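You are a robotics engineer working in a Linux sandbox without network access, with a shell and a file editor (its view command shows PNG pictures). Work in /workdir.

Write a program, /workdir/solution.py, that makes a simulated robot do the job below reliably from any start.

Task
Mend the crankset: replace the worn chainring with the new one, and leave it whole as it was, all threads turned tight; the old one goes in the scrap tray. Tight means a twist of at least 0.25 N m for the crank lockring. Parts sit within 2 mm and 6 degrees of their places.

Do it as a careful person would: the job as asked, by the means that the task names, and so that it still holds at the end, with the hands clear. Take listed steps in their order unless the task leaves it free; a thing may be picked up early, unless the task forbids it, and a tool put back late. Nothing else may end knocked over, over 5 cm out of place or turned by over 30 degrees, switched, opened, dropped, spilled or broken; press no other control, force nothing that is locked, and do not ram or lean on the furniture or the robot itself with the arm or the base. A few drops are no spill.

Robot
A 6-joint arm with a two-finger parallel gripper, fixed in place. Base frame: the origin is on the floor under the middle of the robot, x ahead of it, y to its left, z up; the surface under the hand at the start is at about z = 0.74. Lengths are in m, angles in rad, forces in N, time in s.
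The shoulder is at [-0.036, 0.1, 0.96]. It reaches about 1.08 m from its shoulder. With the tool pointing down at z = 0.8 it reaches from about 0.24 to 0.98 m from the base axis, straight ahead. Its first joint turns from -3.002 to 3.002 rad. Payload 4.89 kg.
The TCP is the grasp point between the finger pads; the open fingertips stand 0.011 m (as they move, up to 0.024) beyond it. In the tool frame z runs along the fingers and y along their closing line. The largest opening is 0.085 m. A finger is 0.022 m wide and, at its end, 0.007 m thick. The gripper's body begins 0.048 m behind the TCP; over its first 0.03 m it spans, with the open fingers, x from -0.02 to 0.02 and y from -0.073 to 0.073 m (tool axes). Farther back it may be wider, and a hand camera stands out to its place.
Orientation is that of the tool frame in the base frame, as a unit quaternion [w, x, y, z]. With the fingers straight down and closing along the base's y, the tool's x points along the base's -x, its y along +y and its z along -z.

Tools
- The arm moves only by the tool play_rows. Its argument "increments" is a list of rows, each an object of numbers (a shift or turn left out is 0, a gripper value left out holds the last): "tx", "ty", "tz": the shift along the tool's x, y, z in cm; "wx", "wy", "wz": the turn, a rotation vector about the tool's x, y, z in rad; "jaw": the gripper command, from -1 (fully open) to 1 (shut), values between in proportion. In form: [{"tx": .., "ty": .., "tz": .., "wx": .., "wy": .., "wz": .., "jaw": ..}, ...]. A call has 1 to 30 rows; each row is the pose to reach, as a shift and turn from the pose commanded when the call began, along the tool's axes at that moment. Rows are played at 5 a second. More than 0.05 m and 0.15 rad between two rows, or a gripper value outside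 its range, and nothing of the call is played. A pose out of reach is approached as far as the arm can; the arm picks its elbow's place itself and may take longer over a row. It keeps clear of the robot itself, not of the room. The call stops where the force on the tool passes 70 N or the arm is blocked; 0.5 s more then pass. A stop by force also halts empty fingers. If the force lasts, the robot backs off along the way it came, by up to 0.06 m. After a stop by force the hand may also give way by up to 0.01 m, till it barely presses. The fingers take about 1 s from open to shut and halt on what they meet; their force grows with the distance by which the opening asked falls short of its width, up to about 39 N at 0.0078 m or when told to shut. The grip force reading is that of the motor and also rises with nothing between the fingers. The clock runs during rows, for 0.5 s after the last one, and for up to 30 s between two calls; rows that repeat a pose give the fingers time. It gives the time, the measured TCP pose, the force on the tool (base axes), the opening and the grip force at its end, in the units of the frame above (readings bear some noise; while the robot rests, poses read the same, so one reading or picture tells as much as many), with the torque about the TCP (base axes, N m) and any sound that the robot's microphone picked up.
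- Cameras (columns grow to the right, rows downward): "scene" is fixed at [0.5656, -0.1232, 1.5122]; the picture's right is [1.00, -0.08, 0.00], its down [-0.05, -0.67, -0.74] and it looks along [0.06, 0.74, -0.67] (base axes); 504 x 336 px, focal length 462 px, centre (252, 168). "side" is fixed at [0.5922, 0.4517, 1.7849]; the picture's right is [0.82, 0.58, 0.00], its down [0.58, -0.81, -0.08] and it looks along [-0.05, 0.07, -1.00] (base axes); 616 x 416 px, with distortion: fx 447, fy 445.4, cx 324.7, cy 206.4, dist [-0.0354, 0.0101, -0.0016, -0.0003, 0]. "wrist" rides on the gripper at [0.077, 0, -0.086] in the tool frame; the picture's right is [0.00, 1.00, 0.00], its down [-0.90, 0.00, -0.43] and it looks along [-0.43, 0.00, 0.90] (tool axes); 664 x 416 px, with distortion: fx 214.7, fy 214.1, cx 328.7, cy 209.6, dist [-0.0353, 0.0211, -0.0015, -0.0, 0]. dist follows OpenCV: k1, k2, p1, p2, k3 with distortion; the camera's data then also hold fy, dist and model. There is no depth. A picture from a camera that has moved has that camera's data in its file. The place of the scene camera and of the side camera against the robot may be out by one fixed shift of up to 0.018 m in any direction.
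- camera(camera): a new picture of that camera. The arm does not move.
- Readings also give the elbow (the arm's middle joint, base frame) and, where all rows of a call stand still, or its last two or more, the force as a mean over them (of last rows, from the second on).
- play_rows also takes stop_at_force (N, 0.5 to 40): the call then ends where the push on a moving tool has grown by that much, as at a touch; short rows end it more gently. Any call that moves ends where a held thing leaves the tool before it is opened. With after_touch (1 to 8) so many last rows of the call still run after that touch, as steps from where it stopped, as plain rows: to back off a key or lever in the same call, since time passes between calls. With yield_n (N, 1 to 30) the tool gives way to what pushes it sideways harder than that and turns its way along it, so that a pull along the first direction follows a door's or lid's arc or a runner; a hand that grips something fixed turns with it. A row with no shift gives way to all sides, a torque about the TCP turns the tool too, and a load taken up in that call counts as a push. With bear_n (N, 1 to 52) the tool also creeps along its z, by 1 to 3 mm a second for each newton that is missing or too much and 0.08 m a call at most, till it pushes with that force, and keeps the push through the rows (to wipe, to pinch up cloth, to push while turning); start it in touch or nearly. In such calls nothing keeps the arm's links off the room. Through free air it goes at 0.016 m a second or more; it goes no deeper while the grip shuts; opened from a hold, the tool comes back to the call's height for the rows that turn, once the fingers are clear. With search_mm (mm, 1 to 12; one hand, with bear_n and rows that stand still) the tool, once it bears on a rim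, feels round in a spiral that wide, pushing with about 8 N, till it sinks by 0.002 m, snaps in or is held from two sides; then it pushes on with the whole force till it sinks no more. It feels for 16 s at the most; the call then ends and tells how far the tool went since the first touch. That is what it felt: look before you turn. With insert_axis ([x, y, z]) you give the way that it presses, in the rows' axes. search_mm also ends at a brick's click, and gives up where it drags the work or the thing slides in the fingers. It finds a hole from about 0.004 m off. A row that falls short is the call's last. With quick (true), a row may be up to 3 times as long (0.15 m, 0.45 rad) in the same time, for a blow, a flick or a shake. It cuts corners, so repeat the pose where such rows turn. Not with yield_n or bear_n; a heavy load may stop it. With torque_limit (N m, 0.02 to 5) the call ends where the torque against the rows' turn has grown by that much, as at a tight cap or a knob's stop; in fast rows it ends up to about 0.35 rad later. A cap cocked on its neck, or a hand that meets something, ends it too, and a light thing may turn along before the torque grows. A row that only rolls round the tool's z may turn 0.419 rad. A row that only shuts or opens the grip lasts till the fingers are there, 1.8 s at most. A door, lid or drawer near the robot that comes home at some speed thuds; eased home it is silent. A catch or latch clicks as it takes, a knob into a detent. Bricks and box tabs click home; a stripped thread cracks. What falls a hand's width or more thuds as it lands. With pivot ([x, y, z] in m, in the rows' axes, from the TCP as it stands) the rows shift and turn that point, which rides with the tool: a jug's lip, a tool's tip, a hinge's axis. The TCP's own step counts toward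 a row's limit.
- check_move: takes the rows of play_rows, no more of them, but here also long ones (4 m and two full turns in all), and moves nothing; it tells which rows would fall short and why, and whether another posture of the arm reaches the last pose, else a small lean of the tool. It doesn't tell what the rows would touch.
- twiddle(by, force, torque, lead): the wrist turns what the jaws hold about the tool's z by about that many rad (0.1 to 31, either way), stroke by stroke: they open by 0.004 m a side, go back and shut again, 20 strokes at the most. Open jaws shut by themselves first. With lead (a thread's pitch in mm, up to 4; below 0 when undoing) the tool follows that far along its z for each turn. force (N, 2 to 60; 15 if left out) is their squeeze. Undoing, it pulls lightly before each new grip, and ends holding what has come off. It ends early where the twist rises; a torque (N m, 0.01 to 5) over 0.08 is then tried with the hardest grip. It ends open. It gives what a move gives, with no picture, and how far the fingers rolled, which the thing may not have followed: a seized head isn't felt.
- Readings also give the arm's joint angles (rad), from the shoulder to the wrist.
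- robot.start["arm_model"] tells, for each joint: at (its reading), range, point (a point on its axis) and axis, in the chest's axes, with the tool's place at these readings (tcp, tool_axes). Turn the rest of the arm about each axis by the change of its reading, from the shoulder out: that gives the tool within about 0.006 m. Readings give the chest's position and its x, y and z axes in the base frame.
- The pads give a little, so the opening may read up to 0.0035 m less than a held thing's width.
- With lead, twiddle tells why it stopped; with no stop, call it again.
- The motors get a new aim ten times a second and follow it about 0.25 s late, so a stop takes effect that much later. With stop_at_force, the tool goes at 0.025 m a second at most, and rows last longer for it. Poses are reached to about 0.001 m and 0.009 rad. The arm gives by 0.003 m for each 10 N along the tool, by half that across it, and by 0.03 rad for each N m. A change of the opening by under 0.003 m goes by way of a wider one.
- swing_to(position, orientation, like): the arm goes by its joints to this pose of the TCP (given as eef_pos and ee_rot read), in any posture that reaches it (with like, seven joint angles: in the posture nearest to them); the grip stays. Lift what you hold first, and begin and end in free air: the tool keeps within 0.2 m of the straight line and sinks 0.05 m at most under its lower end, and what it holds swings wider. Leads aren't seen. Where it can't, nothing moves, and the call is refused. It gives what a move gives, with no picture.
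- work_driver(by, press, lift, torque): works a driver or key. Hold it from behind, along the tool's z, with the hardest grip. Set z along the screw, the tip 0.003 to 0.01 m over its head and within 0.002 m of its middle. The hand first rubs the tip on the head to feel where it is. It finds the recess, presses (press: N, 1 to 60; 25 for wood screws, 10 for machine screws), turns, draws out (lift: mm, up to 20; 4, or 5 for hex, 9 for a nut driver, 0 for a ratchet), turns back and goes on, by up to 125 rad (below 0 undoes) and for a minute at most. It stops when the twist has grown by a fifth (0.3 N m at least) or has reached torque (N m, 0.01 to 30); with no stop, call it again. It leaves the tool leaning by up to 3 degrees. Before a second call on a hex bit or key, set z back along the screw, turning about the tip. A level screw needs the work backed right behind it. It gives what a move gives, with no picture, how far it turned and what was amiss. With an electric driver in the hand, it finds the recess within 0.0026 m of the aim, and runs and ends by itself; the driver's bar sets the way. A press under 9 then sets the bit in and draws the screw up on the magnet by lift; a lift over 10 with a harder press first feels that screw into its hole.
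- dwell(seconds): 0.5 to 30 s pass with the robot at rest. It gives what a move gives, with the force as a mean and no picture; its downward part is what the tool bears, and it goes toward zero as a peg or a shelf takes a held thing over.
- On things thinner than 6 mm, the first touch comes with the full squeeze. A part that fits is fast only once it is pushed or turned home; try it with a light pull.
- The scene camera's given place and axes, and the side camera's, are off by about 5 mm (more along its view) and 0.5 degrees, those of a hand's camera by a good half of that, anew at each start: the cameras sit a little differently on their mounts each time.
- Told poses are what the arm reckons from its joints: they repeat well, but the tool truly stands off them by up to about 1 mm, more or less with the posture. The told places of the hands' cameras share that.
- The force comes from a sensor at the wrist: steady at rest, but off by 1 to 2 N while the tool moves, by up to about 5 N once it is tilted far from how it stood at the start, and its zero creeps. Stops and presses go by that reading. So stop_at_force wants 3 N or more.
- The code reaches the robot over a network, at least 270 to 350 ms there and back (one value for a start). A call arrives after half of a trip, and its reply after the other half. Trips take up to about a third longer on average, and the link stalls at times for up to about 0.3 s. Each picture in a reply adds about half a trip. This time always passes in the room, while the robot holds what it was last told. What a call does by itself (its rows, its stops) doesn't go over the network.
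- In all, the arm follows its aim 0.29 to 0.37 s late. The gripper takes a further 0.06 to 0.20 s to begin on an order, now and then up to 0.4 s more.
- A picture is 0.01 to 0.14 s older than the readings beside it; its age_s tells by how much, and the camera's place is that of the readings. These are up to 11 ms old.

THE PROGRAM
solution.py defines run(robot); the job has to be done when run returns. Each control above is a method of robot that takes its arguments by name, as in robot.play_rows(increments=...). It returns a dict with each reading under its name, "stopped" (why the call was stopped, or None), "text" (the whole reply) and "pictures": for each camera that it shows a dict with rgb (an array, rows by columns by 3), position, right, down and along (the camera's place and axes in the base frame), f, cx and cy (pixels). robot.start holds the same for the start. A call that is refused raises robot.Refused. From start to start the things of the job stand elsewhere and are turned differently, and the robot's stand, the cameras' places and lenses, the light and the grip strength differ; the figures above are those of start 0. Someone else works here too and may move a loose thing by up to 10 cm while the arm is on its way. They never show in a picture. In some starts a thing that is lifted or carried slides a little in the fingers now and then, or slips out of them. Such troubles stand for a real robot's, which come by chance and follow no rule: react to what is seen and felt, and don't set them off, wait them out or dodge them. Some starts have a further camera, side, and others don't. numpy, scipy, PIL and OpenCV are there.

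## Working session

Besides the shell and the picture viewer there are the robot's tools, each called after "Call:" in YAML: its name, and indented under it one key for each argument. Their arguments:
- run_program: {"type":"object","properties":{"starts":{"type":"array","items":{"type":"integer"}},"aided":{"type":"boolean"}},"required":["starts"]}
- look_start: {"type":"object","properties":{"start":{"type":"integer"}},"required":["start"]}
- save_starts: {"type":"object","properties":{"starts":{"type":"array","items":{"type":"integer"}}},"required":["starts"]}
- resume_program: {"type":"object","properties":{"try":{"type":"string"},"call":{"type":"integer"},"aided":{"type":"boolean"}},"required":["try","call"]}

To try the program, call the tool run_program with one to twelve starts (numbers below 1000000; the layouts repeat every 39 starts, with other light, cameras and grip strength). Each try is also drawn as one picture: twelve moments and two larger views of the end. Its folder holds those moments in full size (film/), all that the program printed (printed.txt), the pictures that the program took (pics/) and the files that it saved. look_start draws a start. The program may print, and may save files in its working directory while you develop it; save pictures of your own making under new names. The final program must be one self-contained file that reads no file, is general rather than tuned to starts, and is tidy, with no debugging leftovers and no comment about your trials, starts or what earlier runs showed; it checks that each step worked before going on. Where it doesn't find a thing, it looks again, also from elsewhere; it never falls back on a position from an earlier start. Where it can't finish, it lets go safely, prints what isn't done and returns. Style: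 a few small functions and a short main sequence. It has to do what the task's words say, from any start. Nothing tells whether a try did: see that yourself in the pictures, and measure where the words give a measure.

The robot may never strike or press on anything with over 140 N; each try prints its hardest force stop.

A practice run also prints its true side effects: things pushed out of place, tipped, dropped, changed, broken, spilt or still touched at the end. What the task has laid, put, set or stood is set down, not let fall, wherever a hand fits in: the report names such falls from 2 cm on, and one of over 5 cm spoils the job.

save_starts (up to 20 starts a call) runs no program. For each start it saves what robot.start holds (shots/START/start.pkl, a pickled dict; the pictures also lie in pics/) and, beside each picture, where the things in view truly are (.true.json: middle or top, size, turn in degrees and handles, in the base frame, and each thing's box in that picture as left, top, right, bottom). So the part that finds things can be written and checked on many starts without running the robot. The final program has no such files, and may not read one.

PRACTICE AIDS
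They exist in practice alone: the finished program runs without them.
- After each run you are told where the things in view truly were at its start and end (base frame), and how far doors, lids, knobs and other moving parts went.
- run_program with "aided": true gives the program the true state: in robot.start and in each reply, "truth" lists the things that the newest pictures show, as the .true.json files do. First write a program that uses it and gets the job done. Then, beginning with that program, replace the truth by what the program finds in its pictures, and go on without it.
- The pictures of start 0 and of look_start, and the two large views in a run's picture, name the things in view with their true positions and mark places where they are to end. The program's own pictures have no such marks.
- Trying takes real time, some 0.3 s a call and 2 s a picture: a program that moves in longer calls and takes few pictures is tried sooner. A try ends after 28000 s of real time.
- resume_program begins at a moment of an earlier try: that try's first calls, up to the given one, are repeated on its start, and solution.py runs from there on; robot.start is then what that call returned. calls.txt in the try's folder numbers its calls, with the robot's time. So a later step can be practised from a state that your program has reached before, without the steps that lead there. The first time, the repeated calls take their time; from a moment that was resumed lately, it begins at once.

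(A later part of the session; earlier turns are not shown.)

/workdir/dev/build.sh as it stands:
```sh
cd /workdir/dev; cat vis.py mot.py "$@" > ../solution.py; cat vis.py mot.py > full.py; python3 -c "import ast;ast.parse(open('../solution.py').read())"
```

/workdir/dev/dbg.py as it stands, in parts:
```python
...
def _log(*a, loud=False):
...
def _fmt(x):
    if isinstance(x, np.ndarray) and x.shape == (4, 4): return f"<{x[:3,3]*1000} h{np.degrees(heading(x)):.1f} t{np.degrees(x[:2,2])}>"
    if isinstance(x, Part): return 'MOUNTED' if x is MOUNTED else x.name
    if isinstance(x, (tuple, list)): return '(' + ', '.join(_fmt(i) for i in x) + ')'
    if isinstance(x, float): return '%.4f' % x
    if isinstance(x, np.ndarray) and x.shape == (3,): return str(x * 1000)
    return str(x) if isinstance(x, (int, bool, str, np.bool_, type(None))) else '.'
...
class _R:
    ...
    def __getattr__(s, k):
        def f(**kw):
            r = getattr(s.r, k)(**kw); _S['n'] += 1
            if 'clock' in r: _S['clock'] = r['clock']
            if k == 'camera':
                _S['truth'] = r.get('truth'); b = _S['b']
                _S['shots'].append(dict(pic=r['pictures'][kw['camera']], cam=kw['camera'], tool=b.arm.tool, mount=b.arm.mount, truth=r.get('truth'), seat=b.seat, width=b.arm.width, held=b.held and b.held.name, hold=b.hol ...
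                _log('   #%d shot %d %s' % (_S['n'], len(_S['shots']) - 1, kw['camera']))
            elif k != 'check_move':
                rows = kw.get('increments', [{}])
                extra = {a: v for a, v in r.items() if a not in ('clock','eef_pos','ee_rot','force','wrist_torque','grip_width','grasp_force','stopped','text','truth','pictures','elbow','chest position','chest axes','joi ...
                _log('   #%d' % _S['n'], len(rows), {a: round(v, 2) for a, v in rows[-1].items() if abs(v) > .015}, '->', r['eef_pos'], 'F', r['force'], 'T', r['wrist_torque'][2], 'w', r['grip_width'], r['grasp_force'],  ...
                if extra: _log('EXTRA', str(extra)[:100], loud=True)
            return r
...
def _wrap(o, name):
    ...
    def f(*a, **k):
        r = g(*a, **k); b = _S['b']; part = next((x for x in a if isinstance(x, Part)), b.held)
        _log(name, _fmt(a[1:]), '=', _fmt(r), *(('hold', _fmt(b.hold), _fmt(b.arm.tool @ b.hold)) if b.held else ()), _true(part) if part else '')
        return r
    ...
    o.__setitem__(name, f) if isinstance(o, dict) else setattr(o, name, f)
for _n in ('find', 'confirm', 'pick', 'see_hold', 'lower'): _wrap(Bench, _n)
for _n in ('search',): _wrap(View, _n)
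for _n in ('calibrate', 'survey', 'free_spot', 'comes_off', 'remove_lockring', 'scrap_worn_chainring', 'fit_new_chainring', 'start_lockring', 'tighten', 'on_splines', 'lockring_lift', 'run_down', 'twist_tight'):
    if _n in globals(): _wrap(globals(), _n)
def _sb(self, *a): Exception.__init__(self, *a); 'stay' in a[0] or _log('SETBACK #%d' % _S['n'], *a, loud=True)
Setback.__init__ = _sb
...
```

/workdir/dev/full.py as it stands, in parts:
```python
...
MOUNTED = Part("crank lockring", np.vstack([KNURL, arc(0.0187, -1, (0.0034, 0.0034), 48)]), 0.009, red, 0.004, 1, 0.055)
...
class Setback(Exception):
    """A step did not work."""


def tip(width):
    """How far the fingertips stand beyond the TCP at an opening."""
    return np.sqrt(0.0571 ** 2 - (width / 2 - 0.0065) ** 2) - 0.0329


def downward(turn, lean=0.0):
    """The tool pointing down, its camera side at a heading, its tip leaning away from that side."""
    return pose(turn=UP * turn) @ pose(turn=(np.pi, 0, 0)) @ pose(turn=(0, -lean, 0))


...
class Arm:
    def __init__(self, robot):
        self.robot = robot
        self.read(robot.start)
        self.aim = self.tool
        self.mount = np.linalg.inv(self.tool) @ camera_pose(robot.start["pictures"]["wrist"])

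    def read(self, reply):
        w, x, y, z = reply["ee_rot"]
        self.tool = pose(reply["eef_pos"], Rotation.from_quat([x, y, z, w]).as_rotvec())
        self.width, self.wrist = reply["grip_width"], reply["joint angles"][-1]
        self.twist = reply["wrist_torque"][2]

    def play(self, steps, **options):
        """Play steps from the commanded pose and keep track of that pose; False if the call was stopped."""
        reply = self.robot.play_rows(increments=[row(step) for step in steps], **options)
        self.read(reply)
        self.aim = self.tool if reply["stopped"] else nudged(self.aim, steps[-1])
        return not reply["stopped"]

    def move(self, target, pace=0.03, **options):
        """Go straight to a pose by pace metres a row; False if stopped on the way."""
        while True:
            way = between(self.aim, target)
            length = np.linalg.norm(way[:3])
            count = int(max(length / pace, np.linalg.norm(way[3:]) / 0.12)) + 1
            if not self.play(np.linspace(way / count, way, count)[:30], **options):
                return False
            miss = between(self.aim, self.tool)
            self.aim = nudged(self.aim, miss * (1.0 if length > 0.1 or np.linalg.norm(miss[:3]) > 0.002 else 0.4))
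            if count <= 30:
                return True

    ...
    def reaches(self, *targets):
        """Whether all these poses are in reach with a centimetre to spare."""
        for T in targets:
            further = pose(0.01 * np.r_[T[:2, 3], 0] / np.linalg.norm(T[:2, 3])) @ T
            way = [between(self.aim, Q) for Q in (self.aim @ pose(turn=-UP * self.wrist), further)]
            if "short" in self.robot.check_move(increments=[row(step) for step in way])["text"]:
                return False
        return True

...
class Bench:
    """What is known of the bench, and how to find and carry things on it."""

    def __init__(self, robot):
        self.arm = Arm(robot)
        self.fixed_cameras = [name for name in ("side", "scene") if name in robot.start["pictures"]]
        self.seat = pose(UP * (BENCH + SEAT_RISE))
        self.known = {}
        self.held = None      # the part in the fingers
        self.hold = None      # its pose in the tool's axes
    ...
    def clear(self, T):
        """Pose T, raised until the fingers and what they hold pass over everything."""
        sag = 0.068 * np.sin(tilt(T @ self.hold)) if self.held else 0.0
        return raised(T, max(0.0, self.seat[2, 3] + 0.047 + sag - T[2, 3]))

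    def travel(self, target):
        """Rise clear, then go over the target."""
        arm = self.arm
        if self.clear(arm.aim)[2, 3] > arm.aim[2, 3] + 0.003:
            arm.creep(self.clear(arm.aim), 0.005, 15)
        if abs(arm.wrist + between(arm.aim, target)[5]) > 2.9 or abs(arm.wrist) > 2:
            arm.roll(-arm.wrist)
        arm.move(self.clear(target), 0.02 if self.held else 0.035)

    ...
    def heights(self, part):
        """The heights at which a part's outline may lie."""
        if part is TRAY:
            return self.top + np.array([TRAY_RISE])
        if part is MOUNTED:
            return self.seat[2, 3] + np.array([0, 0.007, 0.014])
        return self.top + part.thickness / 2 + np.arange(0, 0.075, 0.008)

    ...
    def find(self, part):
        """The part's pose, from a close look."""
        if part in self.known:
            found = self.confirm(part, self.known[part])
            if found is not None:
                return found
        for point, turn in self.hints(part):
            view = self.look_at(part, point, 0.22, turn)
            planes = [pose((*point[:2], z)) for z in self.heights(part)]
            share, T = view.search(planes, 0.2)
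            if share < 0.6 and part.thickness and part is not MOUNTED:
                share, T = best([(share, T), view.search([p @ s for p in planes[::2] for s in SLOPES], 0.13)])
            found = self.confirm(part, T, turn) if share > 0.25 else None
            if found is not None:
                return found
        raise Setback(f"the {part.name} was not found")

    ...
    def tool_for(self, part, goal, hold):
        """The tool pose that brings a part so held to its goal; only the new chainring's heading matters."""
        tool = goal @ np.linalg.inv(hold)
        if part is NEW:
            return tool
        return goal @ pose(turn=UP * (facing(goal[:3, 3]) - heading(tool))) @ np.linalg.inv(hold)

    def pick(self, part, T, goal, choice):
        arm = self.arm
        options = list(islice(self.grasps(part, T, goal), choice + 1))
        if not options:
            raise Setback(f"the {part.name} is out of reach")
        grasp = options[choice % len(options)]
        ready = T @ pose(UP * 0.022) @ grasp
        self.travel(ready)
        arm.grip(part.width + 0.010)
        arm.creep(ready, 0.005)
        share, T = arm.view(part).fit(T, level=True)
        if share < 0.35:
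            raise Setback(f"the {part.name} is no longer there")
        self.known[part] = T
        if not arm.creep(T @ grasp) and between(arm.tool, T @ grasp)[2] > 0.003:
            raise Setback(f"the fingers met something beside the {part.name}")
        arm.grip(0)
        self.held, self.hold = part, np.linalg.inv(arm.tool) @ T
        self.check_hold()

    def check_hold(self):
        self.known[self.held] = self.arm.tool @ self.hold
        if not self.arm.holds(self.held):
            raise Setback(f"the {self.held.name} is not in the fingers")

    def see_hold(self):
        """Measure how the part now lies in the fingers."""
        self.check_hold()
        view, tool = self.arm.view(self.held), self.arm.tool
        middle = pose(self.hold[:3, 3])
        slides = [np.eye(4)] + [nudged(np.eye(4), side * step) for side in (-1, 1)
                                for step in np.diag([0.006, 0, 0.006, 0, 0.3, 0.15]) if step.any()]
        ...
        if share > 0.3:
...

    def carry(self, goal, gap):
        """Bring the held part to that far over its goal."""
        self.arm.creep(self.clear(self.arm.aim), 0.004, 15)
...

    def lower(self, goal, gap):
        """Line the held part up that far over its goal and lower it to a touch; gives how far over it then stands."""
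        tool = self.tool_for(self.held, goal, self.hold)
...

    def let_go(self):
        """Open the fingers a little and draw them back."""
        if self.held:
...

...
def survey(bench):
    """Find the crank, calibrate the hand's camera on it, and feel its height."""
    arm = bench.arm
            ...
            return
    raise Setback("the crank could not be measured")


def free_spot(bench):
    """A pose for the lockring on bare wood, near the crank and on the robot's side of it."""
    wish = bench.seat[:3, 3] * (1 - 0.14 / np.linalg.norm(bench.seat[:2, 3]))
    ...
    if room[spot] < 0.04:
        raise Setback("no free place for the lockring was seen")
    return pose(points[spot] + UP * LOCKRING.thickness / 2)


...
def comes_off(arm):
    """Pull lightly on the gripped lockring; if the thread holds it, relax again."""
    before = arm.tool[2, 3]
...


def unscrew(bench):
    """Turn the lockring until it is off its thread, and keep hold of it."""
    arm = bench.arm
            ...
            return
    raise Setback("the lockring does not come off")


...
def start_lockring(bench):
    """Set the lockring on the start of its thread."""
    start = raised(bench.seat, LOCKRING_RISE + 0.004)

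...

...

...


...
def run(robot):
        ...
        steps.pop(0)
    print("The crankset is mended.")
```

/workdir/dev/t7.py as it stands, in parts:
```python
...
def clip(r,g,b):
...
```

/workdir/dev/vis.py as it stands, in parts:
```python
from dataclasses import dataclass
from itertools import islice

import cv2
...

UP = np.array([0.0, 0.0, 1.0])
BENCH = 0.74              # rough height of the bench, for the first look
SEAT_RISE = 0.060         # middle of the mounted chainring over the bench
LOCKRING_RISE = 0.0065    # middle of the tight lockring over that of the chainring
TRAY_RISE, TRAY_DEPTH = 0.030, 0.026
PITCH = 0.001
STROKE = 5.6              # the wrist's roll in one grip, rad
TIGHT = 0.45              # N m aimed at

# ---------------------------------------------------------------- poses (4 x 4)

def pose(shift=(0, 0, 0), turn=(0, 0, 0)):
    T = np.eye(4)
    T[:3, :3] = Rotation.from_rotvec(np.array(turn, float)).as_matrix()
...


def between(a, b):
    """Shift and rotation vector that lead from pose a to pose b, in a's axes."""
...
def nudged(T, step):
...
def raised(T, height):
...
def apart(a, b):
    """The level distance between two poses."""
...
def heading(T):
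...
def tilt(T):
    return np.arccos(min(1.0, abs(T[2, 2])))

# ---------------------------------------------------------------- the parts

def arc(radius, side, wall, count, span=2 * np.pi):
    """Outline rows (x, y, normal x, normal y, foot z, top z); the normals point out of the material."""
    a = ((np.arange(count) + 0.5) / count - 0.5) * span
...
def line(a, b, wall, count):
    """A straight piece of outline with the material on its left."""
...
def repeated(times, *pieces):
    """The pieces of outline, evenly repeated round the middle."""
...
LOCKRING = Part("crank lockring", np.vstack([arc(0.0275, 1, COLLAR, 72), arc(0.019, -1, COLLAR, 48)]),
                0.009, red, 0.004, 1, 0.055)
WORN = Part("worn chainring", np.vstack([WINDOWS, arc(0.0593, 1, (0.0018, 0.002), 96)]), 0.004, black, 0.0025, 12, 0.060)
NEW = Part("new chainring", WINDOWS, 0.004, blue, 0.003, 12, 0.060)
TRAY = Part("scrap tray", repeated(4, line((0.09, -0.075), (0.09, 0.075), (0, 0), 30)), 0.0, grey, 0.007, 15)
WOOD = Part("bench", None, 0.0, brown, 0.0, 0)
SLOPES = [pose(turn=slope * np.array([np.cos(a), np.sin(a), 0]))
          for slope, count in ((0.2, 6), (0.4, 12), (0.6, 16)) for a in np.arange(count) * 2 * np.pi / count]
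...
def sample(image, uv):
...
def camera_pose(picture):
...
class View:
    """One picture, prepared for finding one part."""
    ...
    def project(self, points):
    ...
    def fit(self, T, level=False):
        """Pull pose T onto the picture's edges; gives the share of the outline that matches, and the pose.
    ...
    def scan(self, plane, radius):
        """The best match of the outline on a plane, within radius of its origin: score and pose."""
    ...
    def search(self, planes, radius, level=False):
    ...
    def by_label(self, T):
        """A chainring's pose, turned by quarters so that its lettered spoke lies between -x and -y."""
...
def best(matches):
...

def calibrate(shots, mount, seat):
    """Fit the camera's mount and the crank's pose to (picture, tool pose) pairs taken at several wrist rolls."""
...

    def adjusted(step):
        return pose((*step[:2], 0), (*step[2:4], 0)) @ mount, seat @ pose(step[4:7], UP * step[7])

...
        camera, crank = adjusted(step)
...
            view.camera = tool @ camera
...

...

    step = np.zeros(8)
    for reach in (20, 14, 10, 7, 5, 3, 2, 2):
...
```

```bash
cd /workdir/dev; cp vis.py vis_a.py; python3 - <<'E'
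s=open('vis.py').read()
a=s.index('def calibrate')
s=s[:a]+'''def calibrate(shots, mount, seat):
    """Fit the camera's mount and the crank's pose to (picture, tool pose) pairs taken at several wrist rolls."""
    chainring, lockring = ([(View(picture, None, part), tool, height) for picture, tool in shots]
                           for part, height in ((WORN, 0), (LOCKRING, LOCKRING_RISE)))

    def adjusted(step):
        return pose((*step[:2], 0), (*step[2:4], 0)) @ mount, seat @ pose(step[4:7], UP * step[7])

    def placed(step, views):
        camera, crank = adjusted(step)
        for view, tool, height in views:
            view.camera = tool @ camera
            yield view, raised(crank, height)

    def misfit(step, views, edges):
        return np.concatenate([view.misfit(T, e) for (view, T), e in zip(placed(step, views), edges)] + [50 * step])

    step = np.zeros(8)
    for reach in (20, 14, 10, 7, 5, 3, 2, 2):
        views = chainring + lockring if reach > 3 else chainring
        edges = [view.edges(T, reach) for view, T in placed(step, views)]
        step = least_squares(misfit, step, args=(views, edges), loss="cauchy", f_scale=reach / 4, max_nfev=15).x
    return np.sum(abs(misfit(step, views, edges)) < 0.8) / len(shots) / len(WORN.outline), *adjusted(step)
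'''
open('vis.py','w').write(s)
E
python3 t12.py
```

```text
012_start0 0.79 0.69 [0.05 0.02 0.84] [-0.01  0.09 -0.04  0.02 -0.   -0.  ]
12_start22 0.80 0.72 [ 0.04  0.03 -0.02] [ 0.08  0.16 -0.05  0.04 -0.03 -0.01]
13_start40 0.80 0.72 [0.04 0.   1.46] [-0.04 -0.06 -0.02 -0.03  0.01  0.01]
13_start42 0.81 0.70 [0.05 0.02 3.99] [-0.02  0.02 -0.03  0.    0.01  0.  ]
13_start44 0.81 0.65 [ 0.02  0.05 -0.52] [-0.18 -0.31 -0.05 -0.1   0.06  0.03]
13_start45 0.78 0.65 [ 0.02  0.04 -7.65] [-0.09 -0.27 -0.11 -0.09  0.03  0.01]
13_start48 0.80 0.68 [ 0.05  0.04 -1.5 ] [-0.09  0.07 -0.06  0.01  0.03  0.01]
13_start49 0.78 0.69 [ 0.05  0.02 -4.33] [ 0.01 -0.02 -0.03 -0.02 -0.01 -0.  ]
('crank lockring', 'held') 31 [ 0.91 -0.31  0.09 -0.11  1.47 -0.05 -0.  ] [0.07 0.37 0.48 0.82 0.7  0.42 0.  ]
('crank lockring', 'high') 24 [ 0.85  0.57  0.04 -2.65 -0.49  0.16 -0.  ] [0.06 0.31 0.35 0.82 0.62 0.29 0.  ]
('crank lockring', 'low') 32 [ 1.   -0.44 -0.01 -2.09 -0.2  -0.32  0.  ] [0.   0.5  0.42 0.39 0.4  0.27 0.  ]
('crank lockring', 'pick') 15 [ 0.96 -0.25  0.07 -0.88  0.62  0.02 -0.  ] [0.02 0.43 0.44 0.38 0.37 0.15 0.  ]
('new chainring', 'held') 32 [ 0.84  0.53  0.17 -0.45 -0.05  0.08 -0.1 ] [0.03 0.38 0.59 0.31 0.27 0.41 0.3 ]
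('new chainring', 'high') 42 [ 0.9   0.19  0.17 -0.96 -0.31 -0.02 -0.06] [0.09 0.4  0.54 0.31 0.17 0.2  0.33]
('new chainring', 'pick') 8 [ 0.93  0.39 -0.02 -0.47 -0.1  -0.13 -0.01] [0.01 0.36 0.44 0.2  0.12 0.2  0.31]
('worn chainring', 'held') 40 [ 0.64 -0.06  0.02  0.24  0.03 -0.04 -0.16] [0.09 0.48 0.63 0.26 0.24 0.15 0.32]
('worn chainring', 'high') 9 [ 0.83 -0.15 -0.01 -0.03 -0.21 -0.12 -0.04] [0.04 0.28 0.16 0.42 0.22 0.11 0.19]
('worn chainring', 'low') 16 [ 0.95 -0.72 -0.13  0.38  0.25 -0.14  0.01] [0.01 0.57 0.36 0.38 0.12 0.14 0.33]
('worn chainring', 'pick') 9 [ 0.76 -0.09 -0.02  0.11  0.15 -0.14 -0.04] [0.04 0.14 0.22 0.18 0.14 0.06 0.23]
```

```bash
cd /workdir/dev; cat > mot.py <<'E'

# ---------------------------------------------------------------- the arm

class Setback(Exception):
    """A step did not work."""


def expect(condition, problem):
    if not condition:
        raise Setback(problem)


def tip(width):
    """How far the fingertips stand beyond the TCP at an opening."""
    return np.sqrt(0.0571 ** 2 - (width / 2 - 0.0065) ** 2) - 0.0329


def downward(turn, lean=0.0):
    """The tool pointing down, its camera side at a heading, its tip leaning away from that side."""
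    return pose(turn=UP * turn) @ pose(turn=(np.pi, 0, 0)) @ pose(turn=(0, -lean, 0))


def facing(T):
    """The heading from a pose to the robot: there the wrist's roll is near its middle."""
    return np.arctan2(-T[1, 3], -T[0, 3])


def outward(T, distance):
    """Pose T, that much farther from the robot."""
    return pose(distance * np.r_[T[:2, 3], 0] / apart(T, BASE)) @ T


def row(step):
    return dict(zip(("tx", "ty", "tz", "wx", "wy", "wz"), map(float, np.r_[100 * step[:3], step[3:]])))


class Arm:
    def __init__(self, robot):
        self.robot = robot
        self.read(robot.start)
        self.home = self.aim = self.tool
        self.mount = np.linalg.inv(self.tool) @ camera_pose(robot.start["pictures"]["wrist"])

    def read(self, reply):
        w, x, y, z = reply["ee_rot"]
        self.tool = pose(reply["eef_pos"], Rotation.from_quat([x, y, z, w]).as_rotvec())
        self.width, self.wrist = reply["grip_width"], reply["joint angles"][-1]
        self.twist = reply["wrist_torque"][2]
        if reply.get("stopped"):
            self.aim = self.tool

    def play(self, steps, **options):
        """Play steps from the commanded pose and keep track of that pose; False if the call was stopped."""
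        reply = self.robot.play_rows(increments=[row(step) for step in steps], **options)
        self.aim = nudged(self.aim, steps[-1])
        self.read(reply)
        return not reply["stopped"]

    def move(self, target, pace=0.03, **options):
        """Go straight to a pose by pace metres a row; False if stopped on the way."""
        while True:
            way = between(self.aim, target)
            length = np.linalg.norm(way[:3])
            count = int(max(length / pace, np.linalg.norm(way[3:]) / 0.12)) + 1
            if not self.play(np.linspace(way / count, way, count)[:30], **options):
                return False
            miss = between(self.aim, self.tool)
            self.aim = nudged(self.aim, miss * (1.0 if length > 0.1 or np.linalg.norm(miss[:3]) > 0.002 else 0.4))
            if count <= 30:
                return True

    def creep(self, target, pace=0.003, force=4):
        return self.move(target, pace, stop_at_force=force)

    def roll(self, angle, lead=0.0, pace=0.4, **options):
        count = min(int(abs(angle) / pace) + 1, 30)
        way = np.array([0, 0, lead * angle / (2 * np.pi), 0, 0, angle])
        return self.play(np.linspace(way / count, way, count), **options)

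    def grip(self, width):
        self.read(self.robot.play_rows(increments=[{"jaw": float(1 - 2 * width / OPEN)}]))

    def rest(self, seconds):
        self.read(self.robot.dwell(seconds=seconds))

    def holds(self, part):
        return abs(self.width - part.width) < 0.004

    def reaches(self, *targets):
        """Whether all these poses are in reach with a centimetre to spare."""
        for T in targets:
            way = [between(self.aim, Q) for Q in (self.aim @ pose(turn=-UP * self.wrist), outward(T, 0.01))]
            if "short" in self.robot.check_move(increments=[row(step) for step in way])["text"]:
                return False
        return True

    def picture(self, camera="wrist"):
        return self.robot.camera(camera=camera)["pictures"][camera]

    def view(self, part):
        return View(self.picture(), self.tool @ self.mount, part)

# ---------------------------------------------------------------- choosing a grasp

def grasp_on(part, turn, lean, room):
    """A tool pose in the part's axes; the fingers' lowest corner goes at most room under the part's middle."""
    slope = np.tan(abs(lean)) + 1e-9
    depth = min(room, BITE + FINGER * slope)
    beside = np.clip((max(depth - BITE, 0) + 0.001) / slope, 0.004, FINGER)
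    corner = pose(turn=UP * turn) @ pose((np.copysign(beside, lean), 0, -depth))
    return corner @ downward(0, lean) @ pose((-np.copysign(FINGER, lean), 0, -tip(part.width)))


def clearance(tool, width, points):
    """The least gap between points and the fingers, the knuckles or the hand's body with its camera."""
    x, y, z = ((points - tool[:3, 3]) @ tool[:3, :3]).T
    back, beside = tip(width) - z, abs(y) - width / 2
    fingers = np.max([abs(x) - FINGER, -beside, beside - 0.012 - 0.2 * back, -back], 0)
    knuckles = np.max([abs(x) - 0.02, beside - 0.04, 0.04 - back], 0)
    body = np.max([abs(x - 0.03) - 0.075, abs(y) - 0.05, 0.09 - back], 0)
    return np.min([fingers, knuckles, body], initial=1.0)


def sheet(x, y, z):
    """Points that cover a level rectangle."""
    xs, ys = np.meshgrid(np.arange(*x, 0.004), np.linspace(-y, y, int(y / 0.002) + 1))
    return np.c_[xs.ravel(), ys.ravel(), np.full(xs.size, z)]


def disc(radius, z):
    points = sheet((-radius, radius), radius, z)
    return points[np.linalg.norm(points[:, :2], axis=1) <= radius]


JIG = np.vstack([disc(0.02, 0.011), disc(0.025, -0.003), sheet((0, 0.185), 0.02, -0.014),
                 sheet((0.122, 0.152), 0.028, -0.004), sheet((-0.057, 0.217), 0.04, -0.054)])
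TRAY_RIM = repeated(4, line((0.09, -0.09), (0.09, 0.09), (0, 0), 45), line((0.085, -0.09), (0.085, 0.09), (0, 0), 45))[:, [0, 1, 5]]
LEANS = np.radians([0, 6, 12, 18, 24, 30])

# ---------------------------------------------------------------- finding and carrying

class Bench:
    """What is known of the bench, and how to find and carry things on it."""

    def __init__(self, robot):
        self.arm = Arm(robot)
        self.fixed_cameras = [name for name in ("side", "scene") if name in robot.start["pictures"]]
        self.seat = pose(UP * (BENCH + SEAT_RISE))
        self.known = {}       # where each part was last seen
        self.tried = []       # tool poses of grasps that failed
        self.held = None      # the part in the fingers
        self.hold = None      # its pose in the tool's axes

    @property
    def top(self):
        return self.seat[2, 3] - SEAT_RISE

    def clear(self, T):
        """Pose T, raised until the fingers and what they hold pass over everything."""
        sag = 0.068 * np.sin(tilt(T @ self.hold)) if self.held else 0.0
        return raised(T, max(0.0, self.seat[2, 3] + 0.047 + sag - T[2, 3]))

    def drawn_back(self, T):
        """Pose T, as high as that, but by way of the fingers' own axis."""
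        return T @ pose(UP * (self.clear(T) - T)[2, 3] / T[2, 2])

    def travel(self, target):
        """Rise clear, then go over the target."""
        arm = self.arm
        if self.clear(arm.aim)[2, 3] > arm.aim[2, 3] + 0.003:
            expect(arm.creep(self.clear(arm.aim), 0.005, 15), "the hand was stopped on its way up")
        if abs(arm.wrist + between(arm.aim, target)[5]) > 2.9 or abs(arm.wrist) > 2:
            expect(arm.roll(-arm.wrist), "the hand was stopped as it turned")
        expect(arm.move(self.clear(target), 0.02 if self.held else 0.035), "the hand was stopped on its way")

    def look_at(self, part, T, height, turn=0.0):
        """A view of a place from a camera that much over the crank; beside the held part, if there is one."""
        for lean, back in [(lean, 0) for lean in LEANS[:4]] + [(LEANS[3], back) for back in (0.06, 0.12, 0.2, 0.3)]:
            camera = downward(facing(T) + turn, lean) @ self.arm.mount
            camera[:3, 3] = T[:3, 3] + camera[:3, 2] * (self.seat[2, 3] + height - T[2, 3]) / camera[2, 2]
            aside = pose((0.13, -0.13, 0) if self.held else (0, 0, 0))
            tool = self.clear(outward(camera @ np.linalg.inv(self.arm.mount) @ aside, -back))
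            if self.arm.reaches(tool):
                self.travel(tool)
                break
        return self.arm.view(part)

    def heights(self, part):
        """The heights at which a part's outline may lie."""
        return self.top + (np.array([TRAY_RISE]) if part is TRAY else part.thickness / 2 + np.arange(0, 0.075, 0.008))

    def sightings(self, part):
        for name in self.fixed_cameras:
            picture = self.arm.picture(name)
            view = View(picture, camera_pose(picture), part)
            score, T = best(view.scan(pose(UP * z), 1.1) for z in self.heights(part)[::4])
            if score > 0.15 and 0.3 < apart(T, BASE) < 1.2:
                yield T, 0.0

    def hints(self, part):
        """Places worth a look, each with a turn of the hand: where the part was, or seems to be, and round about."""
        if part in self.known:
            yield self.known[part], 0.0
        yield from self.sightings(part)
        if self.known:
            for side in (-1, 1):
                yield pose(turn=UP * 0.2 * side) @ self.known.get(part, self.seat), -0.8 * side
        for side in (0, -1, 1):
            self.travel(pose(turn=UP * 0.3 * side) @ self.arm.home)
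            yield from self.sightings(part)

    def find(self, part):
        """The part's pose, from a close look."""
        if part in self.known and self.confirm(part, self.known[part]):
            return self.known[part]
        for hint, turn in self.hints(part):
            beyond = max(0.0, apart(hint, BASE) - apart(self.seat, BASE)) if WORN in self.known else 0.0
            view = self.look_at(part, outward(hint, -beyond), 0.22, turn)
            planes = [pose((*hint[:2, 3], z)) for z in self.heights(part)]
            share, T = view.search(planes, 0.2)
            if share < 0.6 and part is not TRAY:
                share, T = best([(share, T), view.search([p @ s for p in planes[::2] for s in SLOPES], 0.13)])
            if share > 0.3 and any(self.confirm(part, T, side) for side in (0.0, 1.0, -1.0)):
                return self.known[part]
        raise Setback(f"the {part.name} was not found")

    def confirm(self, part, T, turn=0.0):
        """Look closely for the part about pose T, and note where it is."""
        view = self.look_at(part, T, 0.19 if part is TRAY else 0.145, turn)
        share, T = best([view.fit(T), view.search([raised(T, z) for z in (-0.004, 0.004)], 0.02)])
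        if share >= 0.45:
            self.known[part] = view.by_label(T) if part in (WORN, NEW) else T
        return share >= 0.45

    def obstacles(self, part):
        """Points on top of what the hand has to keep clear of when it takes a part."""
        things = [(self.seat, JIG), (self.known[TRAY], TRAY_RIM)]
        if part is LOCKRING:
            things.append((self.seat, disc(RIM, 0.002)))
        return np.vstack([points @ T[:3, :3].T + T[:3, 3] for T, points in things])

    def choose_grasp(self, part, T, goal):
        """The roomiest and most upright grasp not yet tried that is in reach here and at the goal."""
        room = min(T[2, 3] - self.top, part.thickness / 2 if part is LOCKRING else 1.0) - 0.0007
        turns = np.arange(-5, 6) * np.pi / 8 + facing(T) - heading(T) if part is LOCKRING else np.arange(4) * np.pi / 2
        points = self.obstacles(part)
        points = points[points[:, 2] > T[2, 3] - min(room, BITE) + 0.002 - 0.04 * np.sin(tilt(T))]

        def merit(grasp):
            tool = T @ grasp
            again = sum(np.linalg.norm(between(tool, other) * [50, 50, 50, 2, 2, 2]) < 1 for other in self.tried)
            return (min(clearance(tool, part.width, points), 0.005) - 0.004 * (tilt(grasp) + again)
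                    - 0.003 * tilt(tool) ** 4 + 0.0005 * np.cos(heading(tool) - facing(T)))

        grasps = [grasp_on(part, turn, lean, room) for turn in turns for lean in np.r_[LEANS, -LEANS[1:]]]
        for grasp in sorted((grasp for grasp in grasps if tilt(T @ grasp) < 0.7), key=merit, reverse=True):
            there = self.tool_for(part, goal, np.linalg.inv(grasp))
            if self.arm.reaches(T @ grasp, self.clear(T @ grasp), self.clear(there)):
                return grasp
        raise Setback(f"the {part.name} is out of reach")

    def tool_for(self, part, goal, hold):
        """The tool pose that brings a part so held to its goal; only the new chainring's heading matters."""
        tool = goal @ np.linalg.inv(hold)
        return tool if part is NEW else goal @ pose(turn=UP * (facing(goal) - heading(tool))) @ np.linalg.inv(hold)

    def pick(self, part, T, goal):
        arm = self.arm
        T = levelled(T) if tilt(T) < 0.04 else T
        grasp = self.choose_grasp(part, T, goal)
        ready = T @ grasp @ pose(-UP * 0.022)
        self.travel(self.drawn_back(ready))
        arm.grip(part.width + SLACK)
        free = arm.creep(ready, 0.005)
        share, T = arm.view(part).fit(T, level=True)
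        expect(share > 0.35, f"the {part.name} is no longer there")
        self.known[part] = T
        self.tried.append(T @ grasp)
        if free:
            arm.creep(T @ grasp)
        bite = tip(part.width) - between(arm.tool, T)[2]
        expect(bite > -0.0012, f"the fingers met something beside the {part.name}")
        arm.grip(part.width - SQUEEZE)
        self.held, self.hold = part, np.linalg.inv(arm.tool) @ T
        self.check_hold()

    def check_hold(self):
        expect(self.arm.holds(self.held), f"the {self.held.name} is not in the fingers")

    def see_hold(self):
        """Measure how the part now lies in the fingers."""
        self.check_hold()
        view, tool = self.arm.view(self.held), self.arm.tool
        middle = pose(self.hold[:3, 3])
        slides = [np.eye(4)] + [nudged(np.eye(4), side * step) for side in (-1, 1)
                                for step in np.diag([0.006, 0, 0.006, 0, 0.3, 0.15]) if step.any()]
        share, T = best(view.fit(tool @ middle @ slide @ np.linalg.inv(middle) @ self.hold) for slide in slides)
        if share > 0.3:
            self.hold = np.linalg.inv(tool) @ T

    def lift(self):
        """Take the held part up; a lockring under the chainring is first drawn out sideways."""
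        arm = self.arm
        x, y, z = between(self.seat, arm.aim @ self.hold)[:3]
        if self.held is LOCKRING and z < -0.01 and np.hypot(x, y) < RIM + 0.035:
            way = self.seat[:3, 1] * (np.copysign(np.sqrt((RIM + 0.035) ** 2 - x ** 2), y) - y)
            arm.creep(pose(way + UP * 0.004) @ arm.aim, force=10)
        expect(arm.creep(self.clear(arm.aim), 0.004, 15), f"the {self.held.name} did not come up")

    def carry(self, goal, gap):
        """Bring the held part to that far over its goal."""
        self.lift()
        self.see_hold()
        self.travel(self.tool_for(self.held, goal, self.hold))
        self.see_hold()
        self.arm.creep(raised(self.tool_for(self.held, goal, self.hold), gap), 0.005)
        self.see_hold()

    def lower(self, goal, gap):
        """Line the held part up that far over its goal and lower it to a touch; gives how far over it then stands."""
        tool = self.tool_for(self.held, goal, self.hold)
        self.arm.creep(raised(tool, gap), 0.004)
        self.check_hold()
        self.arm.creep(raised(tool, -0.003), 0.002)
        self.see_hold()
        return (self.arm.tool @ self.hold)[2, 3] - goal[2, 3]

    def let_go(self):
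        """Open the fingers a little and draw them back."""
        if self.held:
            self.known[self.held] = self.arm.tool @ self.hold
            self.arm.grip(self.held.width + SLACK)
        self.held = None
        self.arm.creep(self.drawn_back(self.arm.aim), 0.005, 15)
        self.arm.grip(OPEN)

    def put_down(self):
        """Lower whatever is still in the fingers until it rests, and let go."""
        self.arm.rest(1.0)
        if self.held and self.arm.width > self.held.width - SQUEEZE + 0.003:
            self.arm.creep(raised(self.arm.aim, self.top + 0.015 - self.arm.aim[2, 3]))
        self.let_go()

# ---------------------------------------------------------------- the thread

def on_thread(bench, T):
    return apart(T, bench.seat) < 0.0035 and (T - bench.seat)[2, 3] < LOCKRING_RISE + THREAD + 0.007 and tilt(T) < 0.09


def feel_lockring(bench):
    """Touch the lockring's top with both fingertips; gives how much higher it stands than when it is home."""
    arm = bench.arm
    bench.let_go()
    arm.grip(0.038)
    rise = LOCKRING_RISE + LOCKRING.thickness / 2 + tip(arm.width)
    over = pose(bench.seat[:3, 3] + UP * rise) @ downward(heading(arm.aim))
    arm.creep(raised(over, 0.012))
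    expect(not arm.creep(raised(over, -0.015), 0.001), "the lockring was not felt")
    return arm.tool[2, 3] - over[2, 3]


def grip_lockring(bench, wrist, squeeze=SQUEEZE, lift=0.0):
    """Close the fingers on the lockring on its thread, their tips just over the chainring, at a roll of the wrist."""
    arm = bench.arm
    middle = pose(bench.seat[:3, 3] + UP * LOCKRING_RISE)
    grasp = grasp_on(LOCKRING, 0, 0, 0.003 - lift)
    if not bench.held:
        bench.travel(middle @ pose(turn=UP * heading(arm.aim)) @ grasp)
    arm.grip(LOCKRING.width + SLACK)
    arm.roll(wrist - arm.wrist)
    arm.creep(middle @ pose(turn=UP * heading(arm.aim)) @ grasp, force=8)
    arm.grip(LOCKRING.width - squeeze)
    bench.held, bench.hold = LOCKRING, np.linalg.inv(arm.tool) @ raised(middle, THREAD)
    bench.check_hold()


def comes_off(arm):
    """Pull lightly on the gripped lockring; if the thread holds it, relax again."""
    before = arm.tool[2, 3]
    pull = np.array([0, 0, -0.003, 0, 0, 0])
    if not arm.play([pull / 2, pull, pull]) or arm.tool[2, 3] - before > 0.0018:
        return True
    arm.play([-pull])
    return False


def unscrew(bench):
    """Turn the lockring until it is off its thread, and keep hold of it."""
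    for _ in range(10):
        grip_lockring(bench, STROKE / 2)
        bench.arm.roll(-STROKE, PITCH, torque_limit=1.5)
        if comes_off(bench.arm):
            return
    raise Setback("the lockring does not come off")


def run_down(bench):
    """Screw the lockring home in a light grip; if it binds or does not catch, back it off again."""
    for _ in range(8):
        grip_lockring(bench, -STROKE / 2, squeeze=0.0032, lift=0.0015)
        bench.arm.play([np.array([0, 0, 0.001, 0, 0, 0])])
        if not bench.arm.roll(STROKE, PITCH, 0.19, torque_limit=0.12) and feel_lockring(bench) < 0.0008:
            return
    unscrew(bench)
    raise Setback("the lockring does not run down its thread")


def twist_tight(bench):
    grip_lockring(bench, -0.5)
    twists = [0.0]
    while len(twists) < 45 and max(twists) < TIGHT:
        bench.arm.roll(0.015)
        twists.append(bench.arm.twist)
    bench.let_go()
    expect(max(twists) > 0.75 * TIGHT, "the lockring does not get tight")
    print(f"The lockring is tightened to {max(twists):.2f} N m.")

# ---------------------------------------------------------------- the job

def measure_crank(bench):
    """Find the crank, calibrate the hand's camera on it, and feel its height."""
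    arm = bench.arm
    rough = raised(levelled(bench.find(LOCKRING)), -LOCKRING_RISE)
    seat = arm.view(WORN).search([raised(rough, z) for z in np.arange(-0.012, 0.013, 0.004)], 0.015, level=True)[1]
    bench.travel(pose(seat[:3, 3] + UP * 0.047) @ downward(facing(seat)))
    shots = []
    for wrist in (0.0, -1.25, -2.5, 1.25, 2.5):
        arm.roll(wrist - arm.wrist)
        arm.rest(0.5)
        shots.append((arm.picture(), arm.tool))
    share, mount, seat = calibrate(shots, arm.mount, seat)
    expect(share > 0.4, "the crank could not be measured")
    bench.seat = View(shots[0][0], shots[0][1] @ mount, WORN).by_label(seat)
    error = feel_lockring(bench)
    arm.mount = pose(-UP * error) @ mount
    bench.seat = bench.known[WORN] = raised(bench.seat, error)
    bench.let_go()


def free_spot(bench):
    """A pose for the lockring on bare wood, near the crank and on the robot's side of it."""
    wish = raised(outward(bench.seat, -0.15), -SEAT_RISE)
    view = bench.look_at(WOOD, wish, 0.2)
    cell = 0.004
    x, y = np.meshgrid(*[np.arange(-0.2, 0.2, cell)] * 2)
    points = wish[:3, 3] + np.dstack([x, y, 0 * x])
    wood = cv2.medianBlur(np.uint8(sample(view.likeness, view.project(points)) > 0.5), 3)
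    room = cv2.distanceTransform(np.pad(wood, 1), cv2.DIST_L2, 5)[1:-1, 1:-1] * cell
    room = np.minimum(room, np.linalg.norm(points[..., :2] - bench.seat[:2, 3], axis=2) - RIM)
    merit = np.minimum(room, 0.075) - 0.1 * np.hypot(x, y)
    spot = np.unravel_index(np.argmax(merit), merit.shape)
    expect(room[spot] > 0.04, "no free place for the lockring was seen")
    return pose(points[spot] + UP * LOCKRING.thickness / 2)


def remove_lockring(bench):
    def laid_aside(T):
        return T[2, 3] < bench.top + 0.009 and apart(T, bench.seat) > 0.11 and apart(T, bench.known[TRAY]) > 0.11

    bench.find(TRAY)
    spot = free_spot(bench)
    lockring = bench.find(LOCKRING)
    if laid_aside(lockring):
        return
    if on_thread(bench, lockring):
        unscrew(bench)
    else:
        bench.pick(LOCKRING, lockring, spot)
    bench.carry(spot, 0.012)
    bench.lower(spot, 0.008)
    bench.let_go()
    expect(laid_aside(bench.find(LOCKRING)), "the lockring does not lie on the bench")


def scrap_worn_chainring(bench):
    def floor():
        return raised(levelled(bench.find(TRAY)), WORN.thickness / 2 - TRAY_DEPTH)

    goal = floor()
    bench.pick(WORN, bench.find(WORN), goal)
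    for _ in range(4):
        bench.carry(goal, TRAY_DEPTH + 0.012)
        if bench.arm.view(TRAY).fit(bench.known[TRAY], level=True)[0] > 0.2 and bench.lower(goal, 0.016) < 0.014:
            break
        goal = floor()
    else:
        raise Setback("the worn chainring does not go into the tray")
    bench.let_go()
    ring = bench.find(WORN)
    x, y, z = between(floor(), ring)[:3]
    expect(max(abs(x), abs(y)) < 0.025 and z < 0.006, "the worn chainring does not lie in the tray")


def on_splines(bench, T):
    off = between(bench.seat, T)
    return np.linalg.norm(off[:2]) < 0.002 and off[2] < 0.002 and np.linalg.norm(off[3:]) < np.radians(5)


def fit_new_chainring(bench):
    ring = bench.find(NEW)
    if on_splines(bench, ring):
        return
    bench.pick(NEW, ring, bench.seat)
    bench.carry(bench.seat, 0.02)
    gap = 0.016
    for x, y, turn in ((0, 0, 0), (0, 0, 0), (0, 0, 2), (0, 0, -2), (1, 0, 0), (-1, 0, 0), (0, 1, 0), (0, -1, 0)):
        left = bench.lower(bench.seat @ pose((0.0007 * x, 0.0007 * y, 0), UP * np.radians(turn)), gap)
        if left < 0.0015:
            break
        gap = left + 0.003
    bench.let_go()
    expect(on_splines(bench, bench.find(NEW)), "the new chainring does not sit on its splines")


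def set_lockring(bench):
    """Set the lockring on the start of its thread."""
    lockring = bench.find(LOCKRING)
    if on_thread(bench, lockring):
        return
    start = raised(bench.seat, LOCKRING_RISE + THREAD)
    bench.pick(LOCKRING, lockring, start)
    bench.carry(start, 0.014)
    for x, y in ((0, 0), (0, 0), (1, 0), (-1, 0), (0, 1), (0, -1)):
        if bench.lower(start @ pose((0.0012 * x, 0.0012 * y, 0)), 0.009) < 0.0025:
            break
    bench.let_go()
    expect(on_thread(bench, bench.find(LOCKRING)), "the lockring does not sit on its thread")


def reassemble_crankset(bench):
    fit_new_chainring(bench)
    set_lockring(bench)
    run_down(bench)
    twist_tight(bench)
    expect(abs(feel_lockring(bench)) < 0.001, "the lockring is not home")
    bench.travel(raised(bench.arm.aim, 0.15))


def attempt(step, bench):
    """Do a step; after a setback, let go safely, look again and retry."""
    for _ in range(10):
        try:
            step(bench)
            return True
        except (Setback, bench.arm.robot.Refused) as problem:
            print(f"Setback: {problem}.")
            bench.put_down()
    return False


def run(robot):
    bench = Bench(robot)
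    steps = [measure_crank, remove_lockring, scrap_worn_chainring, reassemble_crankset]
    while steps and attempt(steps[0], bench):
        steps.pop(0)
    left = ", ".join(step.__name__.replace("_", " ") for step in steps)
    print(f"Not done: {left}." if steps else "The crankset is mended.")
E
python3 - <<'E'
s=open('vis.py').read()
s=s.replace("from itertools import islice\n","")
s=s.replace('''PITCH = 0.001
''','''RIM = 0.069               # a chainring's radius over its teeth
PITCH, THREAD = 0.001, 0.004
''')
s=s.replace('''TIGHT = 0.45              # N m aimed at
''','''TIGHT = 0.45              # N m aimed at
OPEN = 0.085
SLACK, SQUEEZE = 0.010, 0.012   # opening over a part's width to pass it, and under its width to grip it
FINGER = 0.011            # half a finger's width
BITE = 0.007              # how far the fingertips go under a part's middle, given room
''')
s=s.replace("UP = np.array([0.0, 0.0, 1.0])\n","UP = np.array([0.0, 0.0, 1.0])\nBASE = np.eye(4)\n")
s=s.replace('''    return np.arccos(min(1.0, abs(T[2, 2])))
''','''    return np.arccos(min(1.0, abs(T[2, 2])))


def levelled(T):
    return pose(T[:3, 3], UP * heading(T))
''')
open('vis.py','w').write(s)
s=open('dbg.py').read()
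s=s.replace("'MOUNTED' if x is MOUNTED else x.name","x.name")
s=s.replace("not a.startswith(('joints', 'stopped'))","not a.startswith(('joints', 'stop'))")
s=s.replace("('calibrate', 'survey', 'free_spot', 'comes_off', 'remove_lockring', 'scrap_worn_chainring', 'fit_new_chainring', 'start_lockring', 'tighten', 'on_splines', 'lockring_lift', 'run_down', 'twist_tight')","('calibrate', 'measure_crank', 'free_spot', 'comes_off', 'remove_lockring', 'scrap_worn_chainring', 'fit_new_chainring', 'set_lockring', 'on_thread', 'on_splines', 'feel_lockring', 'run_down', 'twist_tight')")
s=s.replace("('find', 'confirm', 'pick', 'see_hold', 'lower')","('find', 'confirm', 'choose_grasp', 'pick', 'see_hold', 'lower')")
s=s.replace("'stay' in a[0] or _log('SETBACK #%d' % _S['n'], *a, loud=True)","_log('SETBACK #%d' % _S['n'], *a); print('#%d' % _S['n'], end=' ')")
s=s.replace("_log(name, _fmt(a[1:]), '='","_log(name, _fmt(a[1:]) if name not in ('search', 'lower', 'pick', 'choose_grasp') else '', '='")
open('dbg.py','w').write(s)
E
sh build.sh dbg.py; python3 - <<'E'
import sys; sys.path.insert(0,'/workdir/dev')
from full import *
np.set_printoptions(precision=1,suppress=True)
for P,room in ((LOCKRING,.0038),(NEW,.0013),(NEW,.05)):
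  for l in (0,6,12,30,-30):
    g=grasp_on(P,0,np.radians(l),room)
    print(P.name,room,l,[(g@[s*FINGER,0,tip(P.width),1])[[0,2]]*1000 for s in (-1,1)],round(1000*(tip(P.width)-between(g,BASE)[2]),1))
E
```

```text
crank lockring 0.0038 0 [array([-11. ,  -3.8]), array([11. , -3.8])] 3.8
crank lockring 0.0038 6 [array([-12.4,  -1.5]), array([ 9.5, -3.8])] 2.8
crank lockring 0.0038 12 [array([-16.8,   0.8]), array([ 4.7, -3.8])] 2.7
crank lockring 0.0038 30 [array([-15.1,   7.2]), array([ 4. , -3.8])] 1.3
crank lockring 0.0038 -30 [array([-4. , -3.8]), array([15.1,  7.2])] 1.3
new chainring 0.0013 0 [array([-11. ,  -1.3]), array([11. , -1.3])] 1.3
new chainring 0.0013 6 [array([-12.4,   1. ]), array([ 9.5, -1.3])] 0.3
new chainring 0.0013 12 [array([-16.8,   3.3]), array([ 4.7, -1.3])] 0.3
new chainring 0.0013 30 [array([-15.1,   9.7]), array([ 4. , -1.3])] -0.9
new chainring 0.0013 -30 [array([-4. , -1.3]), array([15.1,  9.7])] -0.9
new chainring 0.05 0 [array([-11.,  -7.]), array([11., -7.])] 7.0
new chainring 0.05 6 [array([-10.9,  -5.9]), array([11. , -8.2])] 7.0
new chainring 0.05 12 [array([-10.5,  -4.8]), array([11. , -9.3])] 6.8
new chainring 0.05 30 [array([-8.1, -2.4]), array([ 11. , -13.4])] 6.1
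new chainring 0.05 -30 [array([-11. , -13.4]), array([ 8.1, -2.4])] 6.1
```

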